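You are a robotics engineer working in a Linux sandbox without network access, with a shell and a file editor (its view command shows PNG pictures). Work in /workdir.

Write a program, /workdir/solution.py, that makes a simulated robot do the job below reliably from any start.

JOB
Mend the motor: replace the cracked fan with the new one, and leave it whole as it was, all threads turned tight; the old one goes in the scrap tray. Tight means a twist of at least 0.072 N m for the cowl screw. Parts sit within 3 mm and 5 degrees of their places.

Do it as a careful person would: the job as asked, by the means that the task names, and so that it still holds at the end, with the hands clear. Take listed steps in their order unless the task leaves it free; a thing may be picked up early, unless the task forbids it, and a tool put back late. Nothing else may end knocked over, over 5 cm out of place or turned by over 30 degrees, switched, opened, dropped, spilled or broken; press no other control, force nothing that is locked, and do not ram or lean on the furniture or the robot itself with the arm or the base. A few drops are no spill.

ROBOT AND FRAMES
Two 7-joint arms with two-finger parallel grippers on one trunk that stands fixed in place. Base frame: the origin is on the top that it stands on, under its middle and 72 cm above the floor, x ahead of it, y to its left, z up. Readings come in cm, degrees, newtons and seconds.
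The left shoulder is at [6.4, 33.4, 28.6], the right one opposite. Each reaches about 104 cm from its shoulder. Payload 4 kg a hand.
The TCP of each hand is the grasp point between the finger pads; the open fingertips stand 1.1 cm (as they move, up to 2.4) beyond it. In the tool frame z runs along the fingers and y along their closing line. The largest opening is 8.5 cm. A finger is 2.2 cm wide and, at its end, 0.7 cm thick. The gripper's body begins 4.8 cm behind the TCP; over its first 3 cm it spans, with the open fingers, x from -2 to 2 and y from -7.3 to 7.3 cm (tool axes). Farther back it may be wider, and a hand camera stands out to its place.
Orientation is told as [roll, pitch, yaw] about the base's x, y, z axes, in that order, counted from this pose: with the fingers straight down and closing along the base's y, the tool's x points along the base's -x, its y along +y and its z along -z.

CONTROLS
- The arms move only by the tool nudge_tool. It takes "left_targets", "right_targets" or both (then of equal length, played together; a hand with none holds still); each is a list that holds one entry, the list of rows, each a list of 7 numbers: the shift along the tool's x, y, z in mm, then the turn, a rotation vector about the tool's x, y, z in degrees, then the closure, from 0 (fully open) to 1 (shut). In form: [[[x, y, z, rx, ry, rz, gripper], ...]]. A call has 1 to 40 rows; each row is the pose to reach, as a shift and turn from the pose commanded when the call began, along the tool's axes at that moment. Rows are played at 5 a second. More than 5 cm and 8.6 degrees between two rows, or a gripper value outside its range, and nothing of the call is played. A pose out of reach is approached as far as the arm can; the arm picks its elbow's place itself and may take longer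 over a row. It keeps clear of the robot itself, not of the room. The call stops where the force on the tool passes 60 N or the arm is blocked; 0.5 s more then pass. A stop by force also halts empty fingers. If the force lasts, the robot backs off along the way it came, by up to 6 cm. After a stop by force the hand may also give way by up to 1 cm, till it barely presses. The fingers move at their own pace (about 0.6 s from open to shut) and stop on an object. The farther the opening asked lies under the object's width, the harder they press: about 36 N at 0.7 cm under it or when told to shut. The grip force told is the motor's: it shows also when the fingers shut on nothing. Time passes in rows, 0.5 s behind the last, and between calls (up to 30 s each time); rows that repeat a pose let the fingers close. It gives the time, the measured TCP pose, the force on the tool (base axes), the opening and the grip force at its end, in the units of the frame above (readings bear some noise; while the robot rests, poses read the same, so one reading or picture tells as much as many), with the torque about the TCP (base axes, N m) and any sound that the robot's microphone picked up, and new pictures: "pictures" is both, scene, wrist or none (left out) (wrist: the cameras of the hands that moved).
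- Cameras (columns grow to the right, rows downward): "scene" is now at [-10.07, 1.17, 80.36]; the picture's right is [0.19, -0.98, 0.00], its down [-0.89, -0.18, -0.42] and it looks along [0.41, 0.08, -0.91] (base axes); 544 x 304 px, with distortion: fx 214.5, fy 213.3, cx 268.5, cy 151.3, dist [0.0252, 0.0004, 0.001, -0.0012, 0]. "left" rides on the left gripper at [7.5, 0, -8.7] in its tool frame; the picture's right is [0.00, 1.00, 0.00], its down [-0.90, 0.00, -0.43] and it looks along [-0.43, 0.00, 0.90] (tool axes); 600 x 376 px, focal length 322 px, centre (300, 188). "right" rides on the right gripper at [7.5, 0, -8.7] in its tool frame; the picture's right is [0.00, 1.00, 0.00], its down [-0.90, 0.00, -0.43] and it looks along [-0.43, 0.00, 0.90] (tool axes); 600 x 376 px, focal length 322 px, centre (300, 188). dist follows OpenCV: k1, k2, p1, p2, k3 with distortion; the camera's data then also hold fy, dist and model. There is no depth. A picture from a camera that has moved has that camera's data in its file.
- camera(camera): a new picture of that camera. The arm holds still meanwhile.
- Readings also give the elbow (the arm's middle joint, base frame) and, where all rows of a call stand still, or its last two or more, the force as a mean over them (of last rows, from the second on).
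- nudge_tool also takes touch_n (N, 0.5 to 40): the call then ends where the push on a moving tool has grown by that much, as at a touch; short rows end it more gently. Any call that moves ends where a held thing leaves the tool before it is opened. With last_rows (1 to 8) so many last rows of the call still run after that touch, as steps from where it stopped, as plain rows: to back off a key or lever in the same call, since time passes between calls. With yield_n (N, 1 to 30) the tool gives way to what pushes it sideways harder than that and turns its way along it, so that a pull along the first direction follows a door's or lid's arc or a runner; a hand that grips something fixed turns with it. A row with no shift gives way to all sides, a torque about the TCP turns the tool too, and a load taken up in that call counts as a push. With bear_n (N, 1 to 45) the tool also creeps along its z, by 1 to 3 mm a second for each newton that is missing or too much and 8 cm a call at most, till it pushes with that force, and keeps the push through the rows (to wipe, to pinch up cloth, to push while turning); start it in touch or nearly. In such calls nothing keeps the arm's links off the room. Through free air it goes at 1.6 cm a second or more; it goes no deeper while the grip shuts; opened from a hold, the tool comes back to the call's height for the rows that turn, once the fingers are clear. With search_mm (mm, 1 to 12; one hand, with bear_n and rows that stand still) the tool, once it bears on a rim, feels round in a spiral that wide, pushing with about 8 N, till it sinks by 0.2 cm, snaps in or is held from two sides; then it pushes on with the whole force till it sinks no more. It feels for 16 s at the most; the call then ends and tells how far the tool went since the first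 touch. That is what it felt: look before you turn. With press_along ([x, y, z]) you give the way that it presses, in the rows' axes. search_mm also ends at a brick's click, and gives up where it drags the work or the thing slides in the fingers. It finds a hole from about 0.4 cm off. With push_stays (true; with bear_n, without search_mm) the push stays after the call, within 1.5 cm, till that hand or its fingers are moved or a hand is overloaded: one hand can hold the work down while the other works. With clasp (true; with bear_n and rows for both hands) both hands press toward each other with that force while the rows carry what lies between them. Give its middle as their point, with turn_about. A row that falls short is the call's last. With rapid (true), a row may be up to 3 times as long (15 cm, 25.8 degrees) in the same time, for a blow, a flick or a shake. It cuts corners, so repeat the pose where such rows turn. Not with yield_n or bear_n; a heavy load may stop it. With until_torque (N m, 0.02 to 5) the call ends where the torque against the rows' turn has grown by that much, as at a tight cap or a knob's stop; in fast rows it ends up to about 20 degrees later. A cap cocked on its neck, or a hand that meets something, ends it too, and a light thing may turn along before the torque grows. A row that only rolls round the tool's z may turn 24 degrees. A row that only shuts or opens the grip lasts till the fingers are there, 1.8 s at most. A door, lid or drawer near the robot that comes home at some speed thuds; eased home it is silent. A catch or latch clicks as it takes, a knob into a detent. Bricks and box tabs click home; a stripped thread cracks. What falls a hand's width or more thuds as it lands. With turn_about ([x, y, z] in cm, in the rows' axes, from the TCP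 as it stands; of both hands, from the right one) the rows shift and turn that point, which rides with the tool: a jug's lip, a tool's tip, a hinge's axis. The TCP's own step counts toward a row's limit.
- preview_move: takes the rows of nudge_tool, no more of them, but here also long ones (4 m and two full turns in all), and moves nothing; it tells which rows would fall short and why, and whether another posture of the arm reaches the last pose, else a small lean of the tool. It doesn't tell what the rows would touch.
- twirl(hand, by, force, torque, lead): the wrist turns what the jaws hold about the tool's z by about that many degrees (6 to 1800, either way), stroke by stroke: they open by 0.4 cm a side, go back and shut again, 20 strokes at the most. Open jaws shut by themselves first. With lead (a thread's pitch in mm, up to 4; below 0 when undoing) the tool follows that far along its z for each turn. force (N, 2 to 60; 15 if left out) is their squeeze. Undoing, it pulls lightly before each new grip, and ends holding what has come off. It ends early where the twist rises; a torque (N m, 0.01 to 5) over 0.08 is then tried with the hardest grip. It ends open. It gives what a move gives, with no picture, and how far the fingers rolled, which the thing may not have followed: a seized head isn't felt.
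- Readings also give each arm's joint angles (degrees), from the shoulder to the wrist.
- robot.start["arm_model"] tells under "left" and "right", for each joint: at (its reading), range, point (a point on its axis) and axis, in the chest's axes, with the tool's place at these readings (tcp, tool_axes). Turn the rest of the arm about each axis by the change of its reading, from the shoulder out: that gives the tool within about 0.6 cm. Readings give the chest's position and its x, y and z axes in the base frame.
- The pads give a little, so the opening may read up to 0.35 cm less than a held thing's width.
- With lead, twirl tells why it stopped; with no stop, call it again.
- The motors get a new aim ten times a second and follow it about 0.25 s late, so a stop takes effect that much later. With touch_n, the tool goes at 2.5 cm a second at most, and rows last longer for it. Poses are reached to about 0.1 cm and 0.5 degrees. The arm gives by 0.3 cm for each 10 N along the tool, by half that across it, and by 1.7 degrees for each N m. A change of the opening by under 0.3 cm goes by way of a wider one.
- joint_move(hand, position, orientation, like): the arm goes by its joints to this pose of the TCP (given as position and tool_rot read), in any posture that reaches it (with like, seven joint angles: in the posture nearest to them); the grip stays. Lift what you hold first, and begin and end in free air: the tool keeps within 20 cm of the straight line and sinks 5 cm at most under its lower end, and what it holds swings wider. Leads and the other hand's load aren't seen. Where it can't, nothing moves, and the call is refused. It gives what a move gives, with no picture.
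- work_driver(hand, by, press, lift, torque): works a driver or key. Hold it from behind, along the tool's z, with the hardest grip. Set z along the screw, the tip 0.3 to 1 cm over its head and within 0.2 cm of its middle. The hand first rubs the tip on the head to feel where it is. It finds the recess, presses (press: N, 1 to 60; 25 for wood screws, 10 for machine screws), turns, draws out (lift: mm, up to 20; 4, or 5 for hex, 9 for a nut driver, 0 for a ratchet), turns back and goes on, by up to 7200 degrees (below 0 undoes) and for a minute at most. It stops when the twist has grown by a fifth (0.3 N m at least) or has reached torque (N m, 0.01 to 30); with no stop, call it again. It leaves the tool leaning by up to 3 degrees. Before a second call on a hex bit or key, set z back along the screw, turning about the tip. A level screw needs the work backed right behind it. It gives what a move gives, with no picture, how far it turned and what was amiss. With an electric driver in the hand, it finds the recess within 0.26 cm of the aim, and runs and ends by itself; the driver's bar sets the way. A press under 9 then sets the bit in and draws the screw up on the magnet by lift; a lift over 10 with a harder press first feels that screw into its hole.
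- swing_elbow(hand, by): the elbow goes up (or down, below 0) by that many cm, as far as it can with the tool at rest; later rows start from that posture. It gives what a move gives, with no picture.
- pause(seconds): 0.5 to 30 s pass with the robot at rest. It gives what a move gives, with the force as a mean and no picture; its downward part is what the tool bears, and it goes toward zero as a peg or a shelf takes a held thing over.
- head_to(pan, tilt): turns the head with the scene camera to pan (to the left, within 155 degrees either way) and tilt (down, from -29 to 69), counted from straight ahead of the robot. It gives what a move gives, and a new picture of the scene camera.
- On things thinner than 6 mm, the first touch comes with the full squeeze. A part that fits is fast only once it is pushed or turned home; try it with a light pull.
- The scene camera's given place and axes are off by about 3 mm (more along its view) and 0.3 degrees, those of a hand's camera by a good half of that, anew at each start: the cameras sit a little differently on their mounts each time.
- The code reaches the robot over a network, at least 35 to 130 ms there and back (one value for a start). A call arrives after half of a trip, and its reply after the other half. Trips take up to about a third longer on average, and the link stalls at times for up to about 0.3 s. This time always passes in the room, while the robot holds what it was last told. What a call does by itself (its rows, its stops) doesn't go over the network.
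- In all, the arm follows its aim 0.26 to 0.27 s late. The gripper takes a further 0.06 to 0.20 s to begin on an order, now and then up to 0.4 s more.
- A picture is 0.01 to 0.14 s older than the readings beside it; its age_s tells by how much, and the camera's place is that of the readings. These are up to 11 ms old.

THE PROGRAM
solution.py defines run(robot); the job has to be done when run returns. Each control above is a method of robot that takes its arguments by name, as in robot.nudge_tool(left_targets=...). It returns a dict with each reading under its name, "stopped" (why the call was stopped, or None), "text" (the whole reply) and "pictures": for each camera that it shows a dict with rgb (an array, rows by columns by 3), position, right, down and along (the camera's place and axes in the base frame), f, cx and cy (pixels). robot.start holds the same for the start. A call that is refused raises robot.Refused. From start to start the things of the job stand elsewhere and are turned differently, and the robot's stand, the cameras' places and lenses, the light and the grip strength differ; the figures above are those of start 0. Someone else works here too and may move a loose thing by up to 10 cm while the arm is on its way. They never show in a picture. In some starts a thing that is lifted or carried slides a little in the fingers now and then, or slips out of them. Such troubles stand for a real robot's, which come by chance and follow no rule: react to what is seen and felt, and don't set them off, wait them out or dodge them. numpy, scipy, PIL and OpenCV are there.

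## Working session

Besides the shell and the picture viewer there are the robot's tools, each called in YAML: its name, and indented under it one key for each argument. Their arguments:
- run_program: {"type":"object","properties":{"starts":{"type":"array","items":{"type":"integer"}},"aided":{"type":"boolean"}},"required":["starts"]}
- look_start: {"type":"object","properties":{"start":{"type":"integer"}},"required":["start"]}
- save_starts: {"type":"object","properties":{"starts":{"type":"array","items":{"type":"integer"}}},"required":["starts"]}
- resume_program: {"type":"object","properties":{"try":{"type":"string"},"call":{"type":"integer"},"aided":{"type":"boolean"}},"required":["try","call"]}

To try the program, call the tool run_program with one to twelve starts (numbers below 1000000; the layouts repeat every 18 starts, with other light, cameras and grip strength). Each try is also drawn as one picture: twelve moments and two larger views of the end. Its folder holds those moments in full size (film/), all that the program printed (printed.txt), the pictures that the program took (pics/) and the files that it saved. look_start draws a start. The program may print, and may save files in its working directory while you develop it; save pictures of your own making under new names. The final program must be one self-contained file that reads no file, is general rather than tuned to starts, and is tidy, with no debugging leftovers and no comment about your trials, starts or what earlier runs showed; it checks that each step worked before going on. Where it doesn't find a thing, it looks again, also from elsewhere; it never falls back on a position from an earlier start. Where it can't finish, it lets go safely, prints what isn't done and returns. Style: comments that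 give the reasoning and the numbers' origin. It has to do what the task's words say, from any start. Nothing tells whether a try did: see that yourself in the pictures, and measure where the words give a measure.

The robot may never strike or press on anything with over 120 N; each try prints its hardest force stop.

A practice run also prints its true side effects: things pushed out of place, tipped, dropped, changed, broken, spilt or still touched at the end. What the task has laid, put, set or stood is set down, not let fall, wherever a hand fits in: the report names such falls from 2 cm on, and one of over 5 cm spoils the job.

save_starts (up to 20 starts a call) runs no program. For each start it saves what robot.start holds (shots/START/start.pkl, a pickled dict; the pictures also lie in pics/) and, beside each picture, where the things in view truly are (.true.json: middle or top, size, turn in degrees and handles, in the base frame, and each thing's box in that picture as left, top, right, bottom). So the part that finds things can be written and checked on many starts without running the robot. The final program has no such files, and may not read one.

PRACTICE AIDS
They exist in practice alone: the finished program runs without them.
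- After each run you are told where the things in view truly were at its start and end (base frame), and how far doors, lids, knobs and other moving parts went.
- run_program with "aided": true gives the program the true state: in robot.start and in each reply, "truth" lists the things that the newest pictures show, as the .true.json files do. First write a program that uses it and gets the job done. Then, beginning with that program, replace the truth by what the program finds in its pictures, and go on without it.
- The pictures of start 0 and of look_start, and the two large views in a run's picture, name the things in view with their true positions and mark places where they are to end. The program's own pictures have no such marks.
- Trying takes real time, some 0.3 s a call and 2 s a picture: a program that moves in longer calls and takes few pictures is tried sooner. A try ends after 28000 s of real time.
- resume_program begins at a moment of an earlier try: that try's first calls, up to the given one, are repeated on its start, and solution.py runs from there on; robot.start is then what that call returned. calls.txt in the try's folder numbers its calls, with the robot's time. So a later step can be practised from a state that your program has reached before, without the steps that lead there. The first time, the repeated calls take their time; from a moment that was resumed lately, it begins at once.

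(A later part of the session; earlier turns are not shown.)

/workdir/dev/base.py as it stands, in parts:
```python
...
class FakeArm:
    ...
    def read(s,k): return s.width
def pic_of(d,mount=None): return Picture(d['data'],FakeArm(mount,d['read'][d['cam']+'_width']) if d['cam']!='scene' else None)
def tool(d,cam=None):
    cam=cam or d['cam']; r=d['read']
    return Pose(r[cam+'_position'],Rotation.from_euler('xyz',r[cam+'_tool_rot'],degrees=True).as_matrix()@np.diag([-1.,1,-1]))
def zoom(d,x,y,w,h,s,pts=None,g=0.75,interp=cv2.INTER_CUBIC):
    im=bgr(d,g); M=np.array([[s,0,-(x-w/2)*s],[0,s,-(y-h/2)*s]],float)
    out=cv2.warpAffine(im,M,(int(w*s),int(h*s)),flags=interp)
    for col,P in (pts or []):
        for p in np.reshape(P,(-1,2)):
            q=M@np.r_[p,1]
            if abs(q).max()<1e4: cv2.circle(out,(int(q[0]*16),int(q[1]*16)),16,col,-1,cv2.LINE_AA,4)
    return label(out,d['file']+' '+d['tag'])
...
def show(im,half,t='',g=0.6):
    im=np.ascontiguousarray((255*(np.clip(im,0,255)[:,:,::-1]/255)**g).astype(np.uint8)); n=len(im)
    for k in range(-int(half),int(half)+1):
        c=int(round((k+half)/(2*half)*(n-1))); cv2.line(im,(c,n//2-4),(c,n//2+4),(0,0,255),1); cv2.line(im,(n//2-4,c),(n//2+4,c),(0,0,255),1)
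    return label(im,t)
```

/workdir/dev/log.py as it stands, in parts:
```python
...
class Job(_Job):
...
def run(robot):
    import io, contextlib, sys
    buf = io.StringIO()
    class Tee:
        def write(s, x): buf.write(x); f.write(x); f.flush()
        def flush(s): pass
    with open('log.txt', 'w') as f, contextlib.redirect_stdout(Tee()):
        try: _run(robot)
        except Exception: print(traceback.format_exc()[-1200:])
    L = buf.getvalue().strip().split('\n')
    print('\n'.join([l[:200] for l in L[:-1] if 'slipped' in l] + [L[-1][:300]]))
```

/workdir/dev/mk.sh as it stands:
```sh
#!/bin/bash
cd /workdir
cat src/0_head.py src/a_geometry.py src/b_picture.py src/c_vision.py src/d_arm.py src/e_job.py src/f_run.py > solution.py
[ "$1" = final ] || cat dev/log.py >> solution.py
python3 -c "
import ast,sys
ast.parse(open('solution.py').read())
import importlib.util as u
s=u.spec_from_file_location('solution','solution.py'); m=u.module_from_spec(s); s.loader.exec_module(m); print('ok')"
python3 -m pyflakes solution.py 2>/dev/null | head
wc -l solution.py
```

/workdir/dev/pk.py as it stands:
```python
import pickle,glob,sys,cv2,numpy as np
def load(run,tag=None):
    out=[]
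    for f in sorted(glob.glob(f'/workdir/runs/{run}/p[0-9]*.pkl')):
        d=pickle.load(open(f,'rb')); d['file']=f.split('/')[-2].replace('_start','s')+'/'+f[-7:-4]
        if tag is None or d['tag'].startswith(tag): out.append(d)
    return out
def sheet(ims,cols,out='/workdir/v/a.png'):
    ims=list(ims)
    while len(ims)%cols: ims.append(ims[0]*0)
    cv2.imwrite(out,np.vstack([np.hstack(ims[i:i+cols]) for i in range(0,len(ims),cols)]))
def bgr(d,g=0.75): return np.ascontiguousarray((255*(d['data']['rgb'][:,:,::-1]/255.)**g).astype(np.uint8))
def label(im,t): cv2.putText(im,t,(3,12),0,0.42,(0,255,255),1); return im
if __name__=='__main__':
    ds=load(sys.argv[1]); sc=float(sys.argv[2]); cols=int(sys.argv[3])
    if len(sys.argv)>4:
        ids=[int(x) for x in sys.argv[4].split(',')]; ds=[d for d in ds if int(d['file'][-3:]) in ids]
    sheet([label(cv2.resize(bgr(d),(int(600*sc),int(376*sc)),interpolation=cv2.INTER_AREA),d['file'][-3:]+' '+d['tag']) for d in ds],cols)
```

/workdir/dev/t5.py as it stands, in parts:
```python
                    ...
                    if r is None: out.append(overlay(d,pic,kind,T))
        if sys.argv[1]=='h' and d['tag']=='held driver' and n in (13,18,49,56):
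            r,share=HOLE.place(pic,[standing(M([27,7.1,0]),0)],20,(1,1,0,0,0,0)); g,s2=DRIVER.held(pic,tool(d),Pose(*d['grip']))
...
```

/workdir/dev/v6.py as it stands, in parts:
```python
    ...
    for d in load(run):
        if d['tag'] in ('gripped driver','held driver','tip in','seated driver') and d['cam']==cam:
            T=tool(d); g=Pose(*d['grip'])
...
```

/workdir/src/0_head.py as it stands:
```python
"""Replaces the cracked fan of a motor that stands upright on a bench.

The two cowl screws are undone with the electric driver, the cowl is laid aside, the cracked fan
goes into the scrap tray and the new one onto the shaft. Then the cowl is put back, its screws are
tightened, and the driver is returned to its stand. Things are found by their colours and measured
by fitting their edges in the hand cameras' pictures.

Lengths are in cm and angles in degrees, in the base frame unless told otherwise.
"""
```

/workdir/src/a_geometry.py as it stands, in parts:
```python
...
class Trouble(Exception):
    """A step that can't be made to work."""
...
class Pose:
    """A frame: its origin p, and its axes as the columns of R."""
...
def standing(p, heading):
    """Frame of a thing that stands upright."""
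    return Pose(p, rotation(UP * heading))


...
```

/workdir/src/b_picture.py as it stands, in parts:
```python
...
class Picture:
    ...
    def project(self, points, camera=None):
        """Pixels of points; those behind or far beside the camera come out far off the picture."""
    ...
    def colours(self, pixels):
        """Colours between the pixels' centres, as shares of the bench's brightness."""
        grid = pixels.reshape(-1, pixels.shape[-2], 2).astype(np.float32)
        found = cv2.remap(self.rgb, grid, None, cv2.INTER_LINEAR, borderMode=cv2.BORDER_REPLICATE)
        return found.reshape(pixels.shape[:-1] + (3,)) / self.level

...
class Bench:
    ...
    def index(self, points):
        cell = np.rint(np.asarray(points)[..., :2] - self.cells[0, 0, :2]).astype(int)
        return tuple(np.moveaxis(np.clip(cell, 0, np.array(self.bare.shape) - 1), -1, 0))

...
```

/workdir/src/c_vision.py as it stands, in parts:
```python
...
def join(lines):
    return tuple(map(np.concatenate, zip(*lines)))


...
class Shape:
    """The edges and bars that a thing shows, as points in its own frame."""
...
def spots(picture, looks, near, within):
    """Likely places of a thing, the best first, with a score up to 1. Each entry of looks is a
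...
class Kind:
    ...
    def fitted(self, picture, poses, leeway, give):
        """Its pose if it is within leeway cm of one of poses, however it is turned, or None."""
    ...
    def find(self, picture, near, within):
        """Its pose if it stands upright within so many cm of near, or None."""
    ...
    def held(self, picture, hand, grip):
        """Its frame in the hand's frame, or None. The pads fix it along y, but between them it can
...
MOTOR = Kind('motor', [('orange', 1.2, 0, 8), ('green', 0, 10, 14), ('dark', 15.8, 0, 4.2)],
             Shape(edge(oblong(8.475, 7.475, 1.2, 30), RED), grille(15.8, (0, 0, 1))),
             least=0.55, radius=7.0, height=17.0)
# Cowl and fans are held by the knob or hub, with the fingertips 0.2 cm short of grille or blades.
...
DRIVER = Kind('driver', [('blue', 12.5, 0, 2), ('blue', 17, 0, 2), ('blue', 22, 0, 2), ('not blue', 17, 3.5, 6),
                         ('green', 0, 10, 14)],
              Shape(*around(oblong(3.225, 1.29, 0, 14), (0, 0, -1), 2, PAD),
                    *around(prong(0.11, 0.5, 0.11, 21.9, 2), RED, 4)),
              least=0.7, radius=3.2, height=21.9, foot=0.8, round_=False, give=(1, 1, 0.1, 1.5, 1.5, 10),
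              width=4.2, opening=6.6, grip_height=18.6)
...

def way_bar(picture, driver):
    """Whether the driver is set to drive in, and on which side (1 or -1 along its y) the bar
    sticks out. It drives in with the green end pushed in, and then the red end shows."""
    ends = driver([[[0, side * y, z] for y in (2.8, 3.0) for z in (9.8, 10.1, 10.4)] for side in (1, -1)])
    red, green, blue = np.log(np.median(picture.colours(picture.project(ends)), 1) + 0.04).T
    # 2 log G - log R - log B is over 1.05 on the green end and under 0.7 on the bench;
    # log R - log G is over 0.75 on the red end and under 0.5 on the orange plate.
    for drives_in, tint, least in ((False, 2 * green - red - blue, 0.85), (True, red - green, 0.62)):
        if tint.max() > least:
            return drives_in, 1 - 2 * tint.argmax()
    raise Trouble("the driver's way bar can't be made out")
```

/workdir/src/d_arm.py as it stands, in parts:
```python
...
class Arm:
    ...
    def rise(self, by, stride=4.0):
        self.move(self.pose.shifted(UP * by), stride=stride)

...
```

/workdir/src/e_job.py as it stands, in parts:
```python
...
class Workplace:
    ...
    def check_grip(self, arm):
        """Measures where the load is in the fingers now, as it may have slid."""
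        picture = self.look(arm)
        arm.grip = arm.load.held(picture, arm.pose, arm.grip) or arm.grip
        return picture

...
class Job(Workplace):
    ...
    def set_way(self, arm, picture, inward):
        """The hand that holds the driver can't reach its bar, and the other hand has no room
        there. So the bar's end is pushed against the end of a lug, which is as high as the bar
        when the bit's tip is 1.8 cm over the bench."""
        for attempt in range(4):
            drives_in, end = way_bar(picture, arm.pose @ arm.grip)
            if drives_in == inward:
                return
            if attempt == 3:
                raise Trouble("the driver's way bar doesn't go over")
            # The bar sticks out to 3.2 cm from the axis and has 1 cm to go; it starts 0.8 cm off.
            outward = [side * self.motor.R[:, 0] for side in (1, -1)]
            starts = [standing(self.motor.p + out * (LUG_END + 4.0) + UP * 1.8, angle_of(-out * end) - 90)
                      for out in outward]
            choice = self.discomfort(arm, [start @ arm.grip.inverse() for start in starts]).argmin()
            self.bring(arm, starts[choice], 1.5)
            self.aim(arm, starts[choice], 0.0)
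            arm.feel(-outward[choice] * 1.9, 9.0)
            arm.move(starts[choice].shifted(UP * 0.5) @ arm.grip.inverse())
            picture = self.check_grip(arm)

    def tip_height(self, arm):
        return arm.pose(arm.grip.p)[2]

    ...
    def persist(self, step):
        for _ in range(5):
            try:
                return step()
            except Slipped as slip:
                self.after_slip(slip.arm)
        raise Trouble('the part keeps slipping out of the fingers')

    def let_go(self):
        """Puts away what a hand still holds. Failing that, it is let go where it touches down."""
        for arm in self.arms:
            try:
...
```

View /workdir/runs/021_start1/film.png

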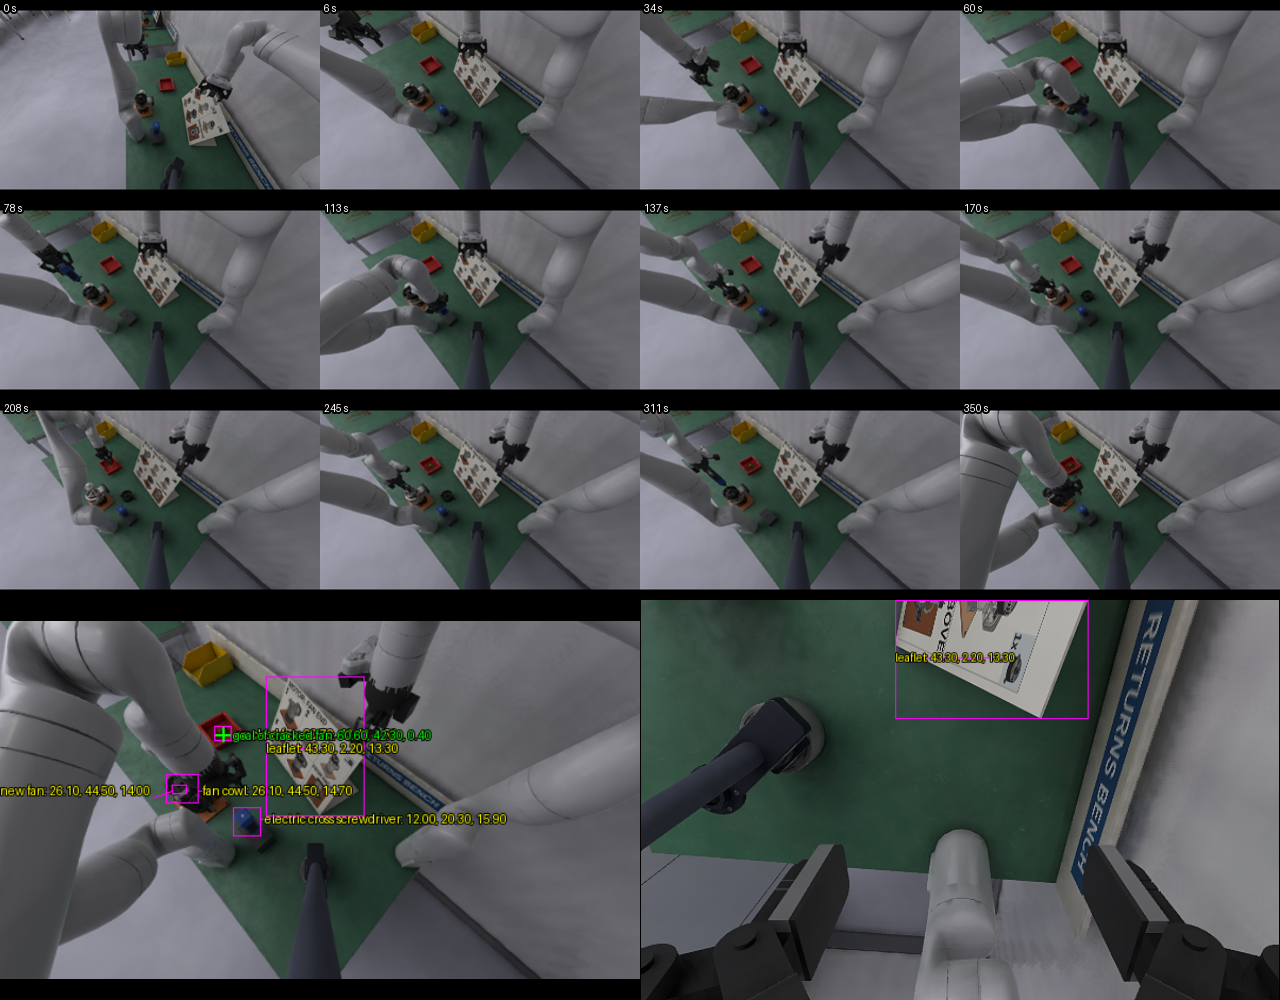

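```bash
cd /workdir; cat > dev/t6.py <<'EOF'
from base import *
ims=[]
for run in sys.argv[1:]:
  for d in load(run):
    if d.get('load')=='driver' and ('set_way' in d['tag'] or 'take' in d['tag'] or d['tag'].startswith('check_grip<tighten')):
        pic=pic_of(d,d['mount']); hand=tool(d); g=Pose(*d['grip']); g=DRIVER.held(pic,hand,g) or g
        drv=hand@g
        ends = drv([[[0, side * y, z] for y in (2.8, 3.0) for z in (9.8, 10.1, 10.4)] for side in (1, -1)])
        px=pic.project(ends)
        red, green, blue = np.log(np.median(pic.colours(px), 1) + 0.04).T
        print(d['file'],d['tag'][:30],(2*green-red-blue),(red-green), np.median(pic.colours(px), 1).round(2).tolist())
        c=px.reshape(-1,2).mean(0)
        ims.append(zoom(d,c[0],c[1],140,70,3,[((255,255,0),px)],0.6))
sheet(ims,3)
EOF
cd dev; python3 t6.py 021_start1 021_start0 021_start4
```

```text
021s1/013 check_grip<take<take_driver<lo [0.527 1.704] [-0.491 -1.152] [[0.5199999809265137, 0.8700000047683716, 0.8399999737739563], [0.2199999988079071, 0.7900000214576721, 0.4399999976158142]]
021s1/039 check_grip<take<take_driver<ti [0.48  1.629] [-0.5   -1.115] [[0.5, 0.8399999737739563, 0.8600000143051147], [0.23000000417232513, 0.7799999713897705, 0.44999998807907104]]
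021s1/040 check_grip<bring<set_way<tight [0.436 0.985] [-0.361 -0.636] [[0.6700000166893005, 0.9700000286102295, 0.8999999761581421], [0.3400000035762787, 0.6700000166893005, 0.46000000834465027]]
021s1/041 check_grip<set_way<tighten_scr [-0.577 -0.099] [0.556 0.173] [[1.1299999952316284, 0.6299999952316284, 0.6399999856948853], [1.4900000095367432, 1.25, 1.149999976158142]]
021s0/012 check_grip<take<take_driver<lo [1.43  0.458] [-0.878 -0.297] [[0.17000000178813934, 0.46000000834465027, 0.25], [0.6899999976158142, 0.9399999976158142, 0.7900000214576721]]
021s0/036 check_grip<take<take_driver<ti [1.358 0.433] [-0.814 -0.286] [[0.1899999976158142, 0.47999998927116394, 0.25999999046325684], [0.6899999976158142, 0.9300000071525574, 0.7900000214576721]]
021s0/037 check_grip<bring<set_way<tight [1.632 0.605] [-0.94  -0.446] [[0.25999999046325684, 0.7400000095367432, 0.3499999940395355], [0.5799999833106995, 0.9200000166893005, 0.7799999713897705]]
021s0/038 check_grip<set_way<tighten_scr [-0.055 -1.123] [0.521 1.015] [[1.2200000286102295, 0.7099999785423279, 0.4300000071525574], [1.3899999856948853, 0.47999998927116394, 0.5400000214576721]]
021s0/041 check_grip<tighten_screws [-0.012 -1.215] [0.015 1.07 ] [[0.7900000214576721, 0.7799999713897705, 0.7799999713897705], [1.3600000143051147, 0.4399999976158142, 0.5099999904632568]]
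021s0/042 check_grip<bring<set_way<tight [ 0.727 -1.13 ] [-0.476  1.027] [[0.4699999988079071, 0.7799999713897705, 0.6000000238418579], [1.3200000524520874, 0.44999998807907104, 0.5]]
021s0/043 check_grip<set_way<tighten_scr [ 1.752 -0.233] [-1.042  0.377] [[0.2199999988079071, 0.6800000071525574, 0.3199999928474426], [0.949999988079071, 0.6399999856948853, 0.550000011920929]]
021s4/012 check_grip<take<take_driver<lo [1.516 0.504] [-0.949 -0.365] [[0.25999999046325684, 0.75, 0.4099999964237213], [0.6299999952316284, 0.9300000071525574, 0.800000011920929]]
021s4/035 check_grip<take<take_driver<ti [1.579 0.513] [-0.989 -0.387] [[0.27000001072883606, 0.7900000214576721, 0.41999998688697815], [0.6000000238418579, 0.8999999761581421, 0.7900000214576721]]
021s4/036 check_grip<bring<set_way<tight [1.059 0.437] [-0.599 -0.286] [[0.3700000047683716, 0.7099999785423279, 0.4300000071525574], [0.7200000286102295, 0.9700000286102295, 0.8299999833106995]]
021s4/037 check_grip<set_way<tighten_scr [-0.118 -0.658] [0.253 0.684] [[1.6100000143051147, 1.2400000095367432, 1.0800000429153442], [1.25, 0.6100000143051147, 0.6000000238418579]]
021s4/040 check_grip<tighten_screws [-0.111 -1.016] [0.021 0.985] [[0.27000001072883606, 0.27000001072883606, 0.28999999165534973], [1.5299999713897705, 0.550000011920929, 0.5699999928474426]]
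021s4/041 check_grip<bring<set_way<tight [ 0.638 -1.166] [-0.438  1.153] [[0.5899999737739563, 0.9300000071525574, 0.7599999904632568], [0.8500000238418579, 0.23999999463558197, 0.25]]
021s4/042 check_grip<set_way<tighten_scr [ 1.403 -0.162] [-0.874  0.479] [[0.4099999964237213, 1.0299999713897705, 0.5899999737739563], [1.159999966621399, 0.699999988079071, 0.5]]
```

View /workdir/v/a.png

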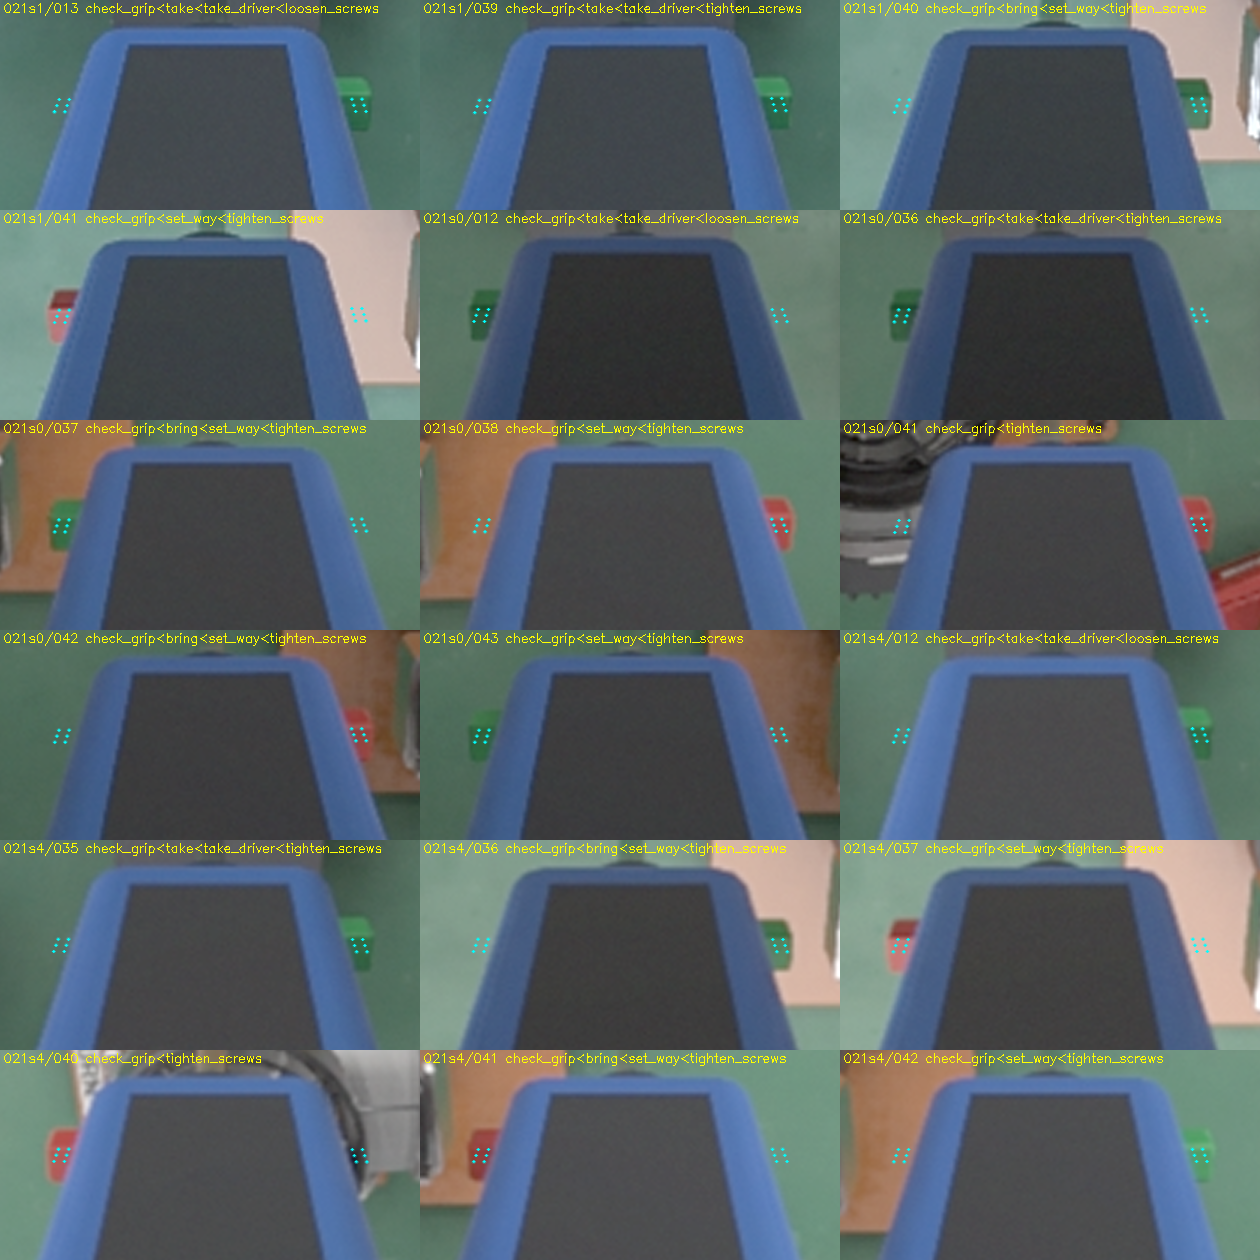

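```bash
cd /workdir; python3 - <<'EOF'
import re
s=open('src/c_vision.py').read()
i=s.index('def way_bar')
s=s[:i]+'''def way_bar(picture, driver):
    """Whether the driver is set to drive in, and on which side (1 or -1 along its y) the bar
    sticks out; None if that doesn't show. It drives in with the green end pushed in, and then the
    red end sticks out. Glare may pale the end, so it is told by how it differs from all beside it."""
    def tints(places):
        pixels = picture.project(driver([[[0, side * y, z] for y, z in places] for side in (1, -1)]))
        colours = np.log(picture.colours(pixels) + 0.04)
        return colours - colours.mean(-1, keepdims=True)
    ends = tints([(2.9, z) for z in np.linspace(9.2, 10.8, 9)])
    beside = tints([(2.9, 8.0), (3.8, 9.0), (3.8, 10.0), (3.8, 11.0), (3.2, 12.0)])
    odd = np.linalg.norm(ends[:, :, None] - beside[:, None], axis=-1).min(2).mean(1)
    if odd.max() < 0.05 + 2 * odd.min():
        return None
    red, green, _ = ends[odd.argmax()].mean(0)
    return red > green, 1 - 2 * odd.argmax()
'''
open('src/c_vision.py','w').write(s)
EOF
cat > dev/t6.py <<'EOF'
from base import *
src=open('/workdir/src/c_vision.py').read(); src=src[src.index('def way_bar'):].replace('    if odd.max()','    global ODD; ODD=odd\n    if odd.max()'); exec(src)
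for run in sys.argv[1:]:
  out=[]
  for d in load(run):
    if d.get('load')=='driver' or (d['tag'] in('held driver','gripped driver') and d['grip']):
        pic=pic_of(d,d.get('mount')); hand=tool(d); g=Pose(*d['grip']); g=DRIVER.held(pic,hand,g) or g
        r=way_bar(pic,hand@g)
        out.append('%s:%s%.2f/%.2f'%(d['file'][-2:],'?' if r is None else 'GR'[int(r[0])]+'+-'[int(r[1]<0)],ODD.max(),ODD.min()))
  print(run,' '.join(out))
EOF
cd dev; python3 t6.py 021_start1 021_start0 021_start4 019_start7 019_start14 020_start{2,3,8,10,11,12}; python3 pk.py 021_start1 1 2 4,5,24,29
```

```text
021_start1 13:G-0.42/0.02 14:G-0.67/0.25 15:G-0.34/0.01 16:G-0.42/0.02 39:G-0.41/0.02 40:G-0.49/0.01 41:R+0.84/0.00 42:R+0.85/0.01 44:R+1.14/0.01
021_start0 12:G+0.38/0.01 13:G+0.44/0.03 14:G+0.74/0.01 15:G+0.36/0.01 36:G+0.33/0.01 37:G+0.74/0.02 38:R-1.19/0.02 39:R-0.76/0.01 40:R-1.10/0.01 41:R-0.49/0.01 42:R-0.52/0.01 43:G+0.41/0.02 44:G+0.37/0.01
021_start4 12:G+0.39/0.02 13:G+0.37/0.01 14:?0.64/0.43 15:G+0.41/0.01 35:G+0.39/0.01 36:G+0.53/0.01 37:R-0.86/0.01 38:R-0.91/0.01 39:R-0.83/0.01 40:R-0.97/0.02 41:R-0.50/0.00 42:G+0.34/0.01 43:G+0.39/0.02
019_start7 12:G+0.33/0.04 13:G+0.34/0.01 14:G+0.38/0.02 16:G+0.72/0.01 18:G+0.34/0.01
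019_start14 12:G+0.41/0.03 13:G+0.34/0.01 14:G+0.33/0.04 16:G+0.32/0.01 18:G+0.40/0.01 48:G+0.39/0.03 49:G+0.35/0.01 51:R-1.20/0.01 52:R-1.25/0.01 53:R-0.95/0.35 55:G+0.28/0.01 56:G+0.37/0.00
020_start2 12:G+0.34/0.04 13:G+0.33/0.01 14:G+0.36/0.02 16:G+0.38/0.01 18:G+0.35/0.00
020_start3 12:G+0.47/0.03 13:G+0.42/0.02 14:G+0.34/0.02 16:G+0.34/0.01 18:G+0.37/0.01 48:G+0.37/0.02 49:G+0.35/0.02 51:R-1.26/0.01
020_start8 12:G+0.42/0.04 13:G+0.39/0.00 14:G+0.39/0.03 16:G+0.46/0.00 18:G+0.38/0.00 48:G+0.43/0.03 49:G+0.40/0.01 51:R-1.19/0.01 52:R-0.73/0.01 53:R-1.12/0.03 55:G+0.37/0.06 56:G+0.37/0.01
020_start10 12:G+0.49/0.07 13:G+0.42/0.01 14:G+0.38/0.00 16:G+0.74/0.01 18:G+0.43/0.02
020_start11 12:G+0.38/0.04 13:G+0.36/0.01 14:G+0.34/0.00 16:G+0.36/0.12 18:G+0.38/0.01 48:G+0.43/0.04 49:G+0.34/0.01 51:R-1.22/0.04 52:R-1.32/0.03 53:R-0.95/0.01 55:G+0.26/0.01 56:G+0.34/0.01
020_start12 12:G+0.43/0.03 13:G+0.41/0.01 14:G+0.34/0.01 16:G+0.35/0.11 18:G+0.36/0.01 48:G+0.44/0.04 49:G+0.40/0.02 51:R-0.89/0.00 52:R-0.90/0.02 53:R-0.91/0.02 55:G+0.32/0.01 56:G+0.38/0.03
```

View /workdir/v/a.png

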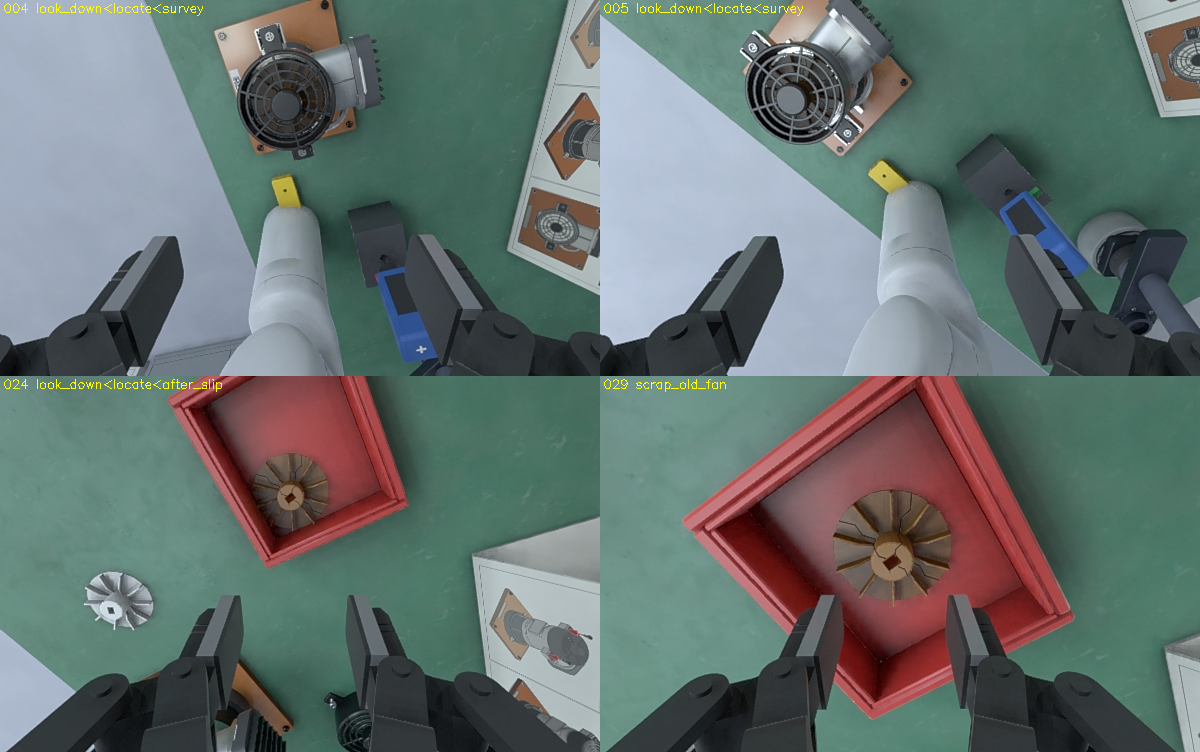

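```bash
cd /workdir/dev; cat > t7.py <<'EOF'
from base import *
import time
d=load('021_start1')[3]; pic=pic_of(d)
print(spots(pic,MOTOR.looks,np.array([25,43,0]),14))
_p=Shape.place
def place(self,*a,**k):
    r=_p(self,*a,**k); print('  ',r[0].p,r[0].heading,r[1]); return r
Shape.place=place
print(MOTOR.find(pic,np.array([25,43,0]),14))
print(MOTOR.fitted(pic,[standing([26.2,44.6,0],45)],1,MOTOR.give))
EOF
python3 t7.py; cat ../runs/021_start4/log.txt | cut -c1-170 | grep -v "held\|shut"
```

```text
[(np.float32(0.113989495), array([27., 45.,  0.]))]
   [26.986 45.636  0.   ] -0.11948630520878473 0.17050691244239632
   [26.809 45.803  0.   ] 44.89131888975765 0.26046511627906976
   [26.809 45.807  0.   ] 44.90468261337653 0.2651162790697674
None
   [26.025 44.941  0.   ] 45.34548613096157 0.7123893805309734
   [26.025 44.941  0.   ] 45.34706042266402 0.7123893805309734
   [26.025 44.941  0.   ] 45.34732517005493 0.7123893805309734
<base.Pose object at 0x7fb239c1da90>
== survey
  1   2s s look_round<survey
  2   5s s look_round<survey
  3   6s s look_round<survey
    straightened right [18.  3.  4. 86. -0. 90.  0.]
  4  26s r look_down<locate<survey [21.8  2.9 37. ] q [ 45  13 -27  82   6  87 -12]
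    find motor near [22.  3.]: [23.43  1.94  0.  ] h135.1 l[0. 0.]
  5  35s l calibrate<survey [23.7  1.8 45.2] q [ 33   9 -34  72   5 101  -5]
  6  40s l calibrate<survey [23.2  2.3 44.8] q [  43    7  -21   74    3  100 -123]
  7  42s l calibrate<survey [23.2  1.6 31. ] q [  42    8  -22   97    3   75 -124]
  8  46s l calibrate<survey [23.5  2.2 31. ] q [ 31   9 -35  98   6  75  -6]
  9  51s l calibrate<survey [23.5  2.  30.9] q [ 16  13 -53  97  10  75 109]
 10  53s l calibrate<survey [23.3  2.  45. ] q [ 18  11 -54  72   9 101 110]
    calibrated left mount [ 0.08  0.01  0.06 -0.23  0.03 -0.11] motor [23.31  2.05  0.  ] h135.1 l[0. 0.] (2.7s)
    find driver near [23.3  2.1]: [-0.84 16.54  0.72] h132.6 l[1.13 0.19]
    find new fan near [23.3  2.1]: None
    find new fan near [23.3  2.1]: [ 42.31 -13.26  -0.  ] h27.6 l[0. 0.]
    find scrap tray near [23.3  2.1]: None
    find scrap tray near [23.3  2.1]: [ 16.28 -22.98   0.  ] h137.8 l[0. 0.]
== loosen_screws
 11  64s l approach<take<take_driver<loosen_screws [-0.8 16.3 28. ] q [  2 -47 -43 123 -29  96  10]
    find driver near [-0.8 16.5]: [-0.86 16.32  0.77] h134.9 l[ 0.53 -0.  ] (2.4s)
 12  82s l check_grip<take<take_driver<loosen_screws [-1.  15.9 29.3] q [  2 -48 -42 121 -29  98   8]
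    stand [27.04  6.93  0.8 ] h-0.2 l[0. 0.]
    way (False, np.int64(1))
 13  86s l check_grip<bring<onto_screw<undo<loosen_screws [19.4  6.3 35.5] q [  2  -1 -59  98  -1  82  14]
    bear 6.0 x5 tip [ 5.61 -0.09 13.33]
    bear 12.0 x3 tip [ 6.17 -0.25 13.46]
    bear 12.0 x30 tip [ 5.69  0.11 13.81]
 14 106s l check_grip<bring<onto_screw<undo<loosen_screws [27.5 -1.9 35.5] q [ 22  20 -52  81  15  86 -28]
    bear 6.0 x5 tip [-5.65  0.04 13.08]
    bear 12.0 x3 tip [-5.67  0.   13.06]
    bear 12.0 x30 tip [-5.7   0.06 13.53]
 15 126s l check_grip<bring<stow_driver<loosen_screws [-0.5 16.3 29.5] q [ 24 -35 -42 122 -23  86 -14]
    stand [27.06  6.9   0.8 ] h-0.2 l[0. 0.]
    stop: stopped in row 19 (left hand): the force on the tool changed by as much as was asked; the  [-0.69 16.33 19.39] [ 0.3 -2.3 -3. ]
 16 140s l stow_driver<loosen_screws [-0.7 16.3 28.5] q [ 24 -34 -44 123 -23  84 -15]
    find driver near [-0.7 16.3]: [-0.88 16.43  0.76] h135.0 l[1.07 0.99] (2.9s)
== remove_cowl
    free spot [ 30. -15.   0.]
 17 149s l look_down<remove_cowl [ 29.8 -15.1  25.8] q [ 37  44 -58  68  36  86 -29]
 18 152s l approach<take<remove_cowl [23.5  2.2 23.3] q [  5  40 -90 107  42  76  29]
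    on_motor cowl: [ 0.01  0.03 12.44] h-0.0 l[0.82 0.13]
 19 161s l check_grip<take<remove_cowl [23.4  2.  23.5] q [  6  41 -90 107  42  77  28]
    free spot [ 30. -15.   0.]
 20 167s l check_grip<bring<set_down<put_aside<remove_cowl [ 29.9 -14.9  11.4] q [ 36  51 -51  85  44  63 -36]
    stop: stopped in row 9 (left hand): the force on the tool changed by as much as was asked; the c [ 30.09 -14.91   6.07] [-0.3 -0.1  0.4]
== scrap_old_fan
 21 182s l approach<take<scrap_old_fan [23.4  2.  21.3] q [ 12  27 -68 109  29  63 -29]
    on_motor cracked fan: [ 0.04 -0.02 12.96] h-0.1 l[ 0.14 -0.38]
 22 191s l check_grip<take<scrap_old_fan [23.3  2.1 21.7] q [ 11  27 -68 109  28  64 -28]
 23 195s l look_down<locate<scrap_old_fan [ 14.2 -19.5  27.7] q [ 54  42 -56  67  34  86 -44]
    find scrap tray near [ 16.3 -23. ]: [ 16.39 -22.97   0.  ] h137.8 l[0. 0.]
 24 199s l check_grip<bring<set_down<scrap_old_fan [ 16.6 -23.1   9.8] q [ 56  57 -49  74  42  68 -44]
    stop: stopped in row 7 (left hand): the force on the tool changed by as much as was asked; the c [ 16.53 -22.94   4.22] [ 0.5  0.7 -0.6]
 25 210s l scrap_old_fan [ 16.4 -22.9  10.1] q [ 56  57 -49  73  40  69 -43]
== fit_new_fan
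 26 214s l approach<take<mount<fit_new_fan [ 42.2 -13.2   8.8] q [ 31  58 -46  71  41  67 -34]
    find new fan near [ 42.3 -13.3]: [ 42.3  -13.16   0.  ] h27.7 l[0. 0.]
 27 228s l check_grip<take<mount<fit_new_fan [ 42.4 -13.4   8.8] q [ 31  58 -45  70  41  68 -33]
 28 234s l check_grip<bring<mount<fit_new_fan [23.1  2.  19.5] q [ 10  34 -76 112  38  64  16]
    stop: stopped in row 15 (left hand): the force on the tool changed by as much as was asked; the  [23.33  1.99 16.68] [0.5 0.9 1.3]
 29 243s l mount<fit_new_fan [23.4  1.9 23. ] q [  8  32 -78 106  33  70  17]
    on_motor new fan: [ 0.12 -0.02 12.89] h0.1 l[ 0.77 -0.38]
== refit_cowl
    straightened left [58.  6. -3. 83.  0. 91.  0.]
 30 253s l approach<take<mount<refit_cowl [ 30.2 -14.9  11.1] q [62 42 -2 83  2 56 -4]
    find cowl near [ 30.  -14.9]: [ 29.95 -14.75   0.  ] h30.5 l[0. 0.]
 31 264s l check_grip<take<mount<refit_cowl [ 29.9 -15.   11. ] q [62 42 -2 83  2 55 -5]
 32 269s l check_grip<bring<mount<refit_cowl [23.4  2.5 22.2] q [ 45  13 -18 110   4  58  70]
    stop: stopped in row 23 (left hand): the force on the tool changed by as much as was asked; the  [23.42  2.18 18.56] [-0.2  0.1  0.2]
 33 281s l mount<refit_cowl [23.3  2.3 24.6] q [ 44  11 -19 107   4  63  70]
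    on_motor cowl: [ 0.08 -0.11 12.39] h1.0 l[-1.67  0.11]
== tighten_screws
 34 287s l approach<take<take_driver<tighten_screws [-0.5 16.2 27.7] q [ 46 -24 -39 124 -16  75 -34]
    find driver near [-0.7 16.3]: [-0.87 16.4   0.76] h135.1 l[1.03 1.01] (3.2s)
 35 304s l check_grip<take<take_driver<tighten_screws [-0.4 15.9 29.4] q [ 45 -23 -39 121 -15  79 -34]
    stand [27.08  6.92  0.8 ] h0.0 l[0. 0.]
    way (False, np.int64(1))
 36 311s l check_grip<bring<set_way<tighten_screws [31.2 -5.8 22. ] q [ 43  27 -20  90  10  65  69]
    !! nudge_tool ['heard: click']
 37 317s l check_grip<set_way<tighten_screws [31.  -5.6 20.6] q [ 43  28 -21  91  10  63  69]
    way (True, np.int64(-1))
 38 321s l check_grip<bring<onto_screw<tighten<tighten_screws [19.4  6.3 36.1] q [ 44  -1 -18  98   0  84  13]
    bear 6.0 x5 tip [ 5.88 -0.07 13.62]
    stop: stopped in row 30 (left hand): the torque grew by the amount asked; the commanded pose is  [19.31  6.12 31.69] [ 0.   0.5 -1.4]
    bear 12.0 x40 tip [ 5.88 -0.05 13.06]
    stop: stopped in row 4 (left hand): the torque grew by the amount asked; the commanded pose is n [19.32  6.08 31.68] [ 0.1 -1.  -2.3]
    bear 12.0 x20 tip [ 5.83 -0.06 13.05]
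 39 342s l check_grip<bring<onto_screw<tighten<tighten_screws [27.7 -2.  35.8] q [ 46  14 -15  81   4  85 -17]
    bear 6.0 x5 tip [-5.7   0.01 13.64]
    stop: stopped in row 27 (left hand): the torque grew by the amount asked; the commanded pose is  [27.48 -1.99 31.68] [ 0.4  0.  -0.8]
    bear 12.0 x40 tip [-5.7  -0.02 13.06]
    stop: stopped in row 4 (left hand): the torque grew by the amount asked; the commanded pose is n [27.48 -2.02 31.73] [ 0.6  0.  -1.7]
    bear 12.0 x20 tip [-5.76  0.04 13.11]
 40 360s l check_grip<tighten_screws [27.7 -2.  36.6] q [ 46  15 -17  79   4  87 -12]
    way (True, np.int64(-1))
 41 365s l check_grip<bring<set_way<tighten_screws [30.8 -5.7 22.1] q [  57   25   -1   91    0   64 -102]
    !! nudge_tool ['heard: click']
 42 372s l check_grip<set_way<tighten_screws [31.  -5.6 21. ] q [  57   25   -1   92    1   62 -102]
    way (False, np.int64(1))
 43 379s l check_grip<bring<stow_driver<tighten_screws [-0.3 16.2 29.4] q [ 80 -19 -19 122  -7  75 -52]
    stand [26.99  6.9   0.8 ] h0.0 l[0. 0.]
    stop: stopped in row 20 (left hand): the force on the tool changed by as much as was asked; the  [-0.7  16.27 19.39] [-1.1  1.1 -2.6]
 44 394s l stow_driver<tighten_screws [-0.7 16.3 28.6] q [ 77 -18 -23 123  -7  74 -52]
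    find driver near [-0.7 16.2]: [-0.83 16.39  0.82] h135.1 l[ 1.   -0.27] (2.8s)
 45 400s l look_down<tighten_screws [23.6  1.9 27.9] q [ 62   9   2 102   0  69   0]
    on_motor cowl: [ 0.12 -0.11 12.31] h0.3 l[-1.49 -0.66]
The motor is mended, and the cracked fan is in the scrap tray.
```

```bash
cd /workdir; python3 - <<'EOF'
s=open('src/c_vision.py').read()
s=s.replace("least=0.55, radius=7.0, height=17.0)","least=0.55, radius=7.0, height=17.0, round_=False)")
open('src/c_vision.py','w').write(s)
s=open('src/e_job.py').read()
old=s[s.index("        for attempt in range(4):\n            drives_in, end"):s.index("            # The bar sticks out to 3.2")]
new='''        for _ in range(5):
            seen = way_bar(picture, arm.pose @ arm.grip)
            if not seen:
                arm.rise(4.0)       # for another background
                picture = self.check_grip(arm)
                continue
            drives_in, end = seen
            if drives_in == inward:
                return
'''
s=s.replace(old,new)
s=s.replace('''            picture = self.check_grip(arm)

    def tip_height''','''            picture = self.check_grip(arm)
        raise Trouble("the driver's way bar doesn't go over")

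    def tip_height''')
open('src/e_job.py','w').write(s)
s=open('dev/log.py').read()
s=s.replace("if 'slipped' in l] + [L[-1][:300]]","if 'slipped' in l or 'Stopped' in l] + [L[-1][:200]]")
open('dev/log.py','w').write(s)
EOF
dev/mk.sh; cd dev; time python3 t7.py
```

```text
ok
1371 solution.py
[(np.float32(0.113989495), array([27., 45.,  0.]))]
   [26.026 44.941  0.   ] 45.3573733636398 0.7123893805309734
   [26.025 44.941  0.   ] 45.34770077173823 0.7123893805309734
   [26.025 44.941  0.   ] 45.347451359496354 0.7123893805309734
<base.Pose object at 0x7f34c53e2870>
   [26.025 44.941  0.   ] 45.34548613096157 0.7123893805309734
   [26.025 44.941  0.   ] 45.34706042266402 0.7123893805309734
   [26.025 44.941  0.   ] 45.34732517005493 0.7123893805309734
<base.Pose object at 0x7f34c53e17f0>
real	0m13.540s
user	0m9.014s
sys	0m1.353s
```

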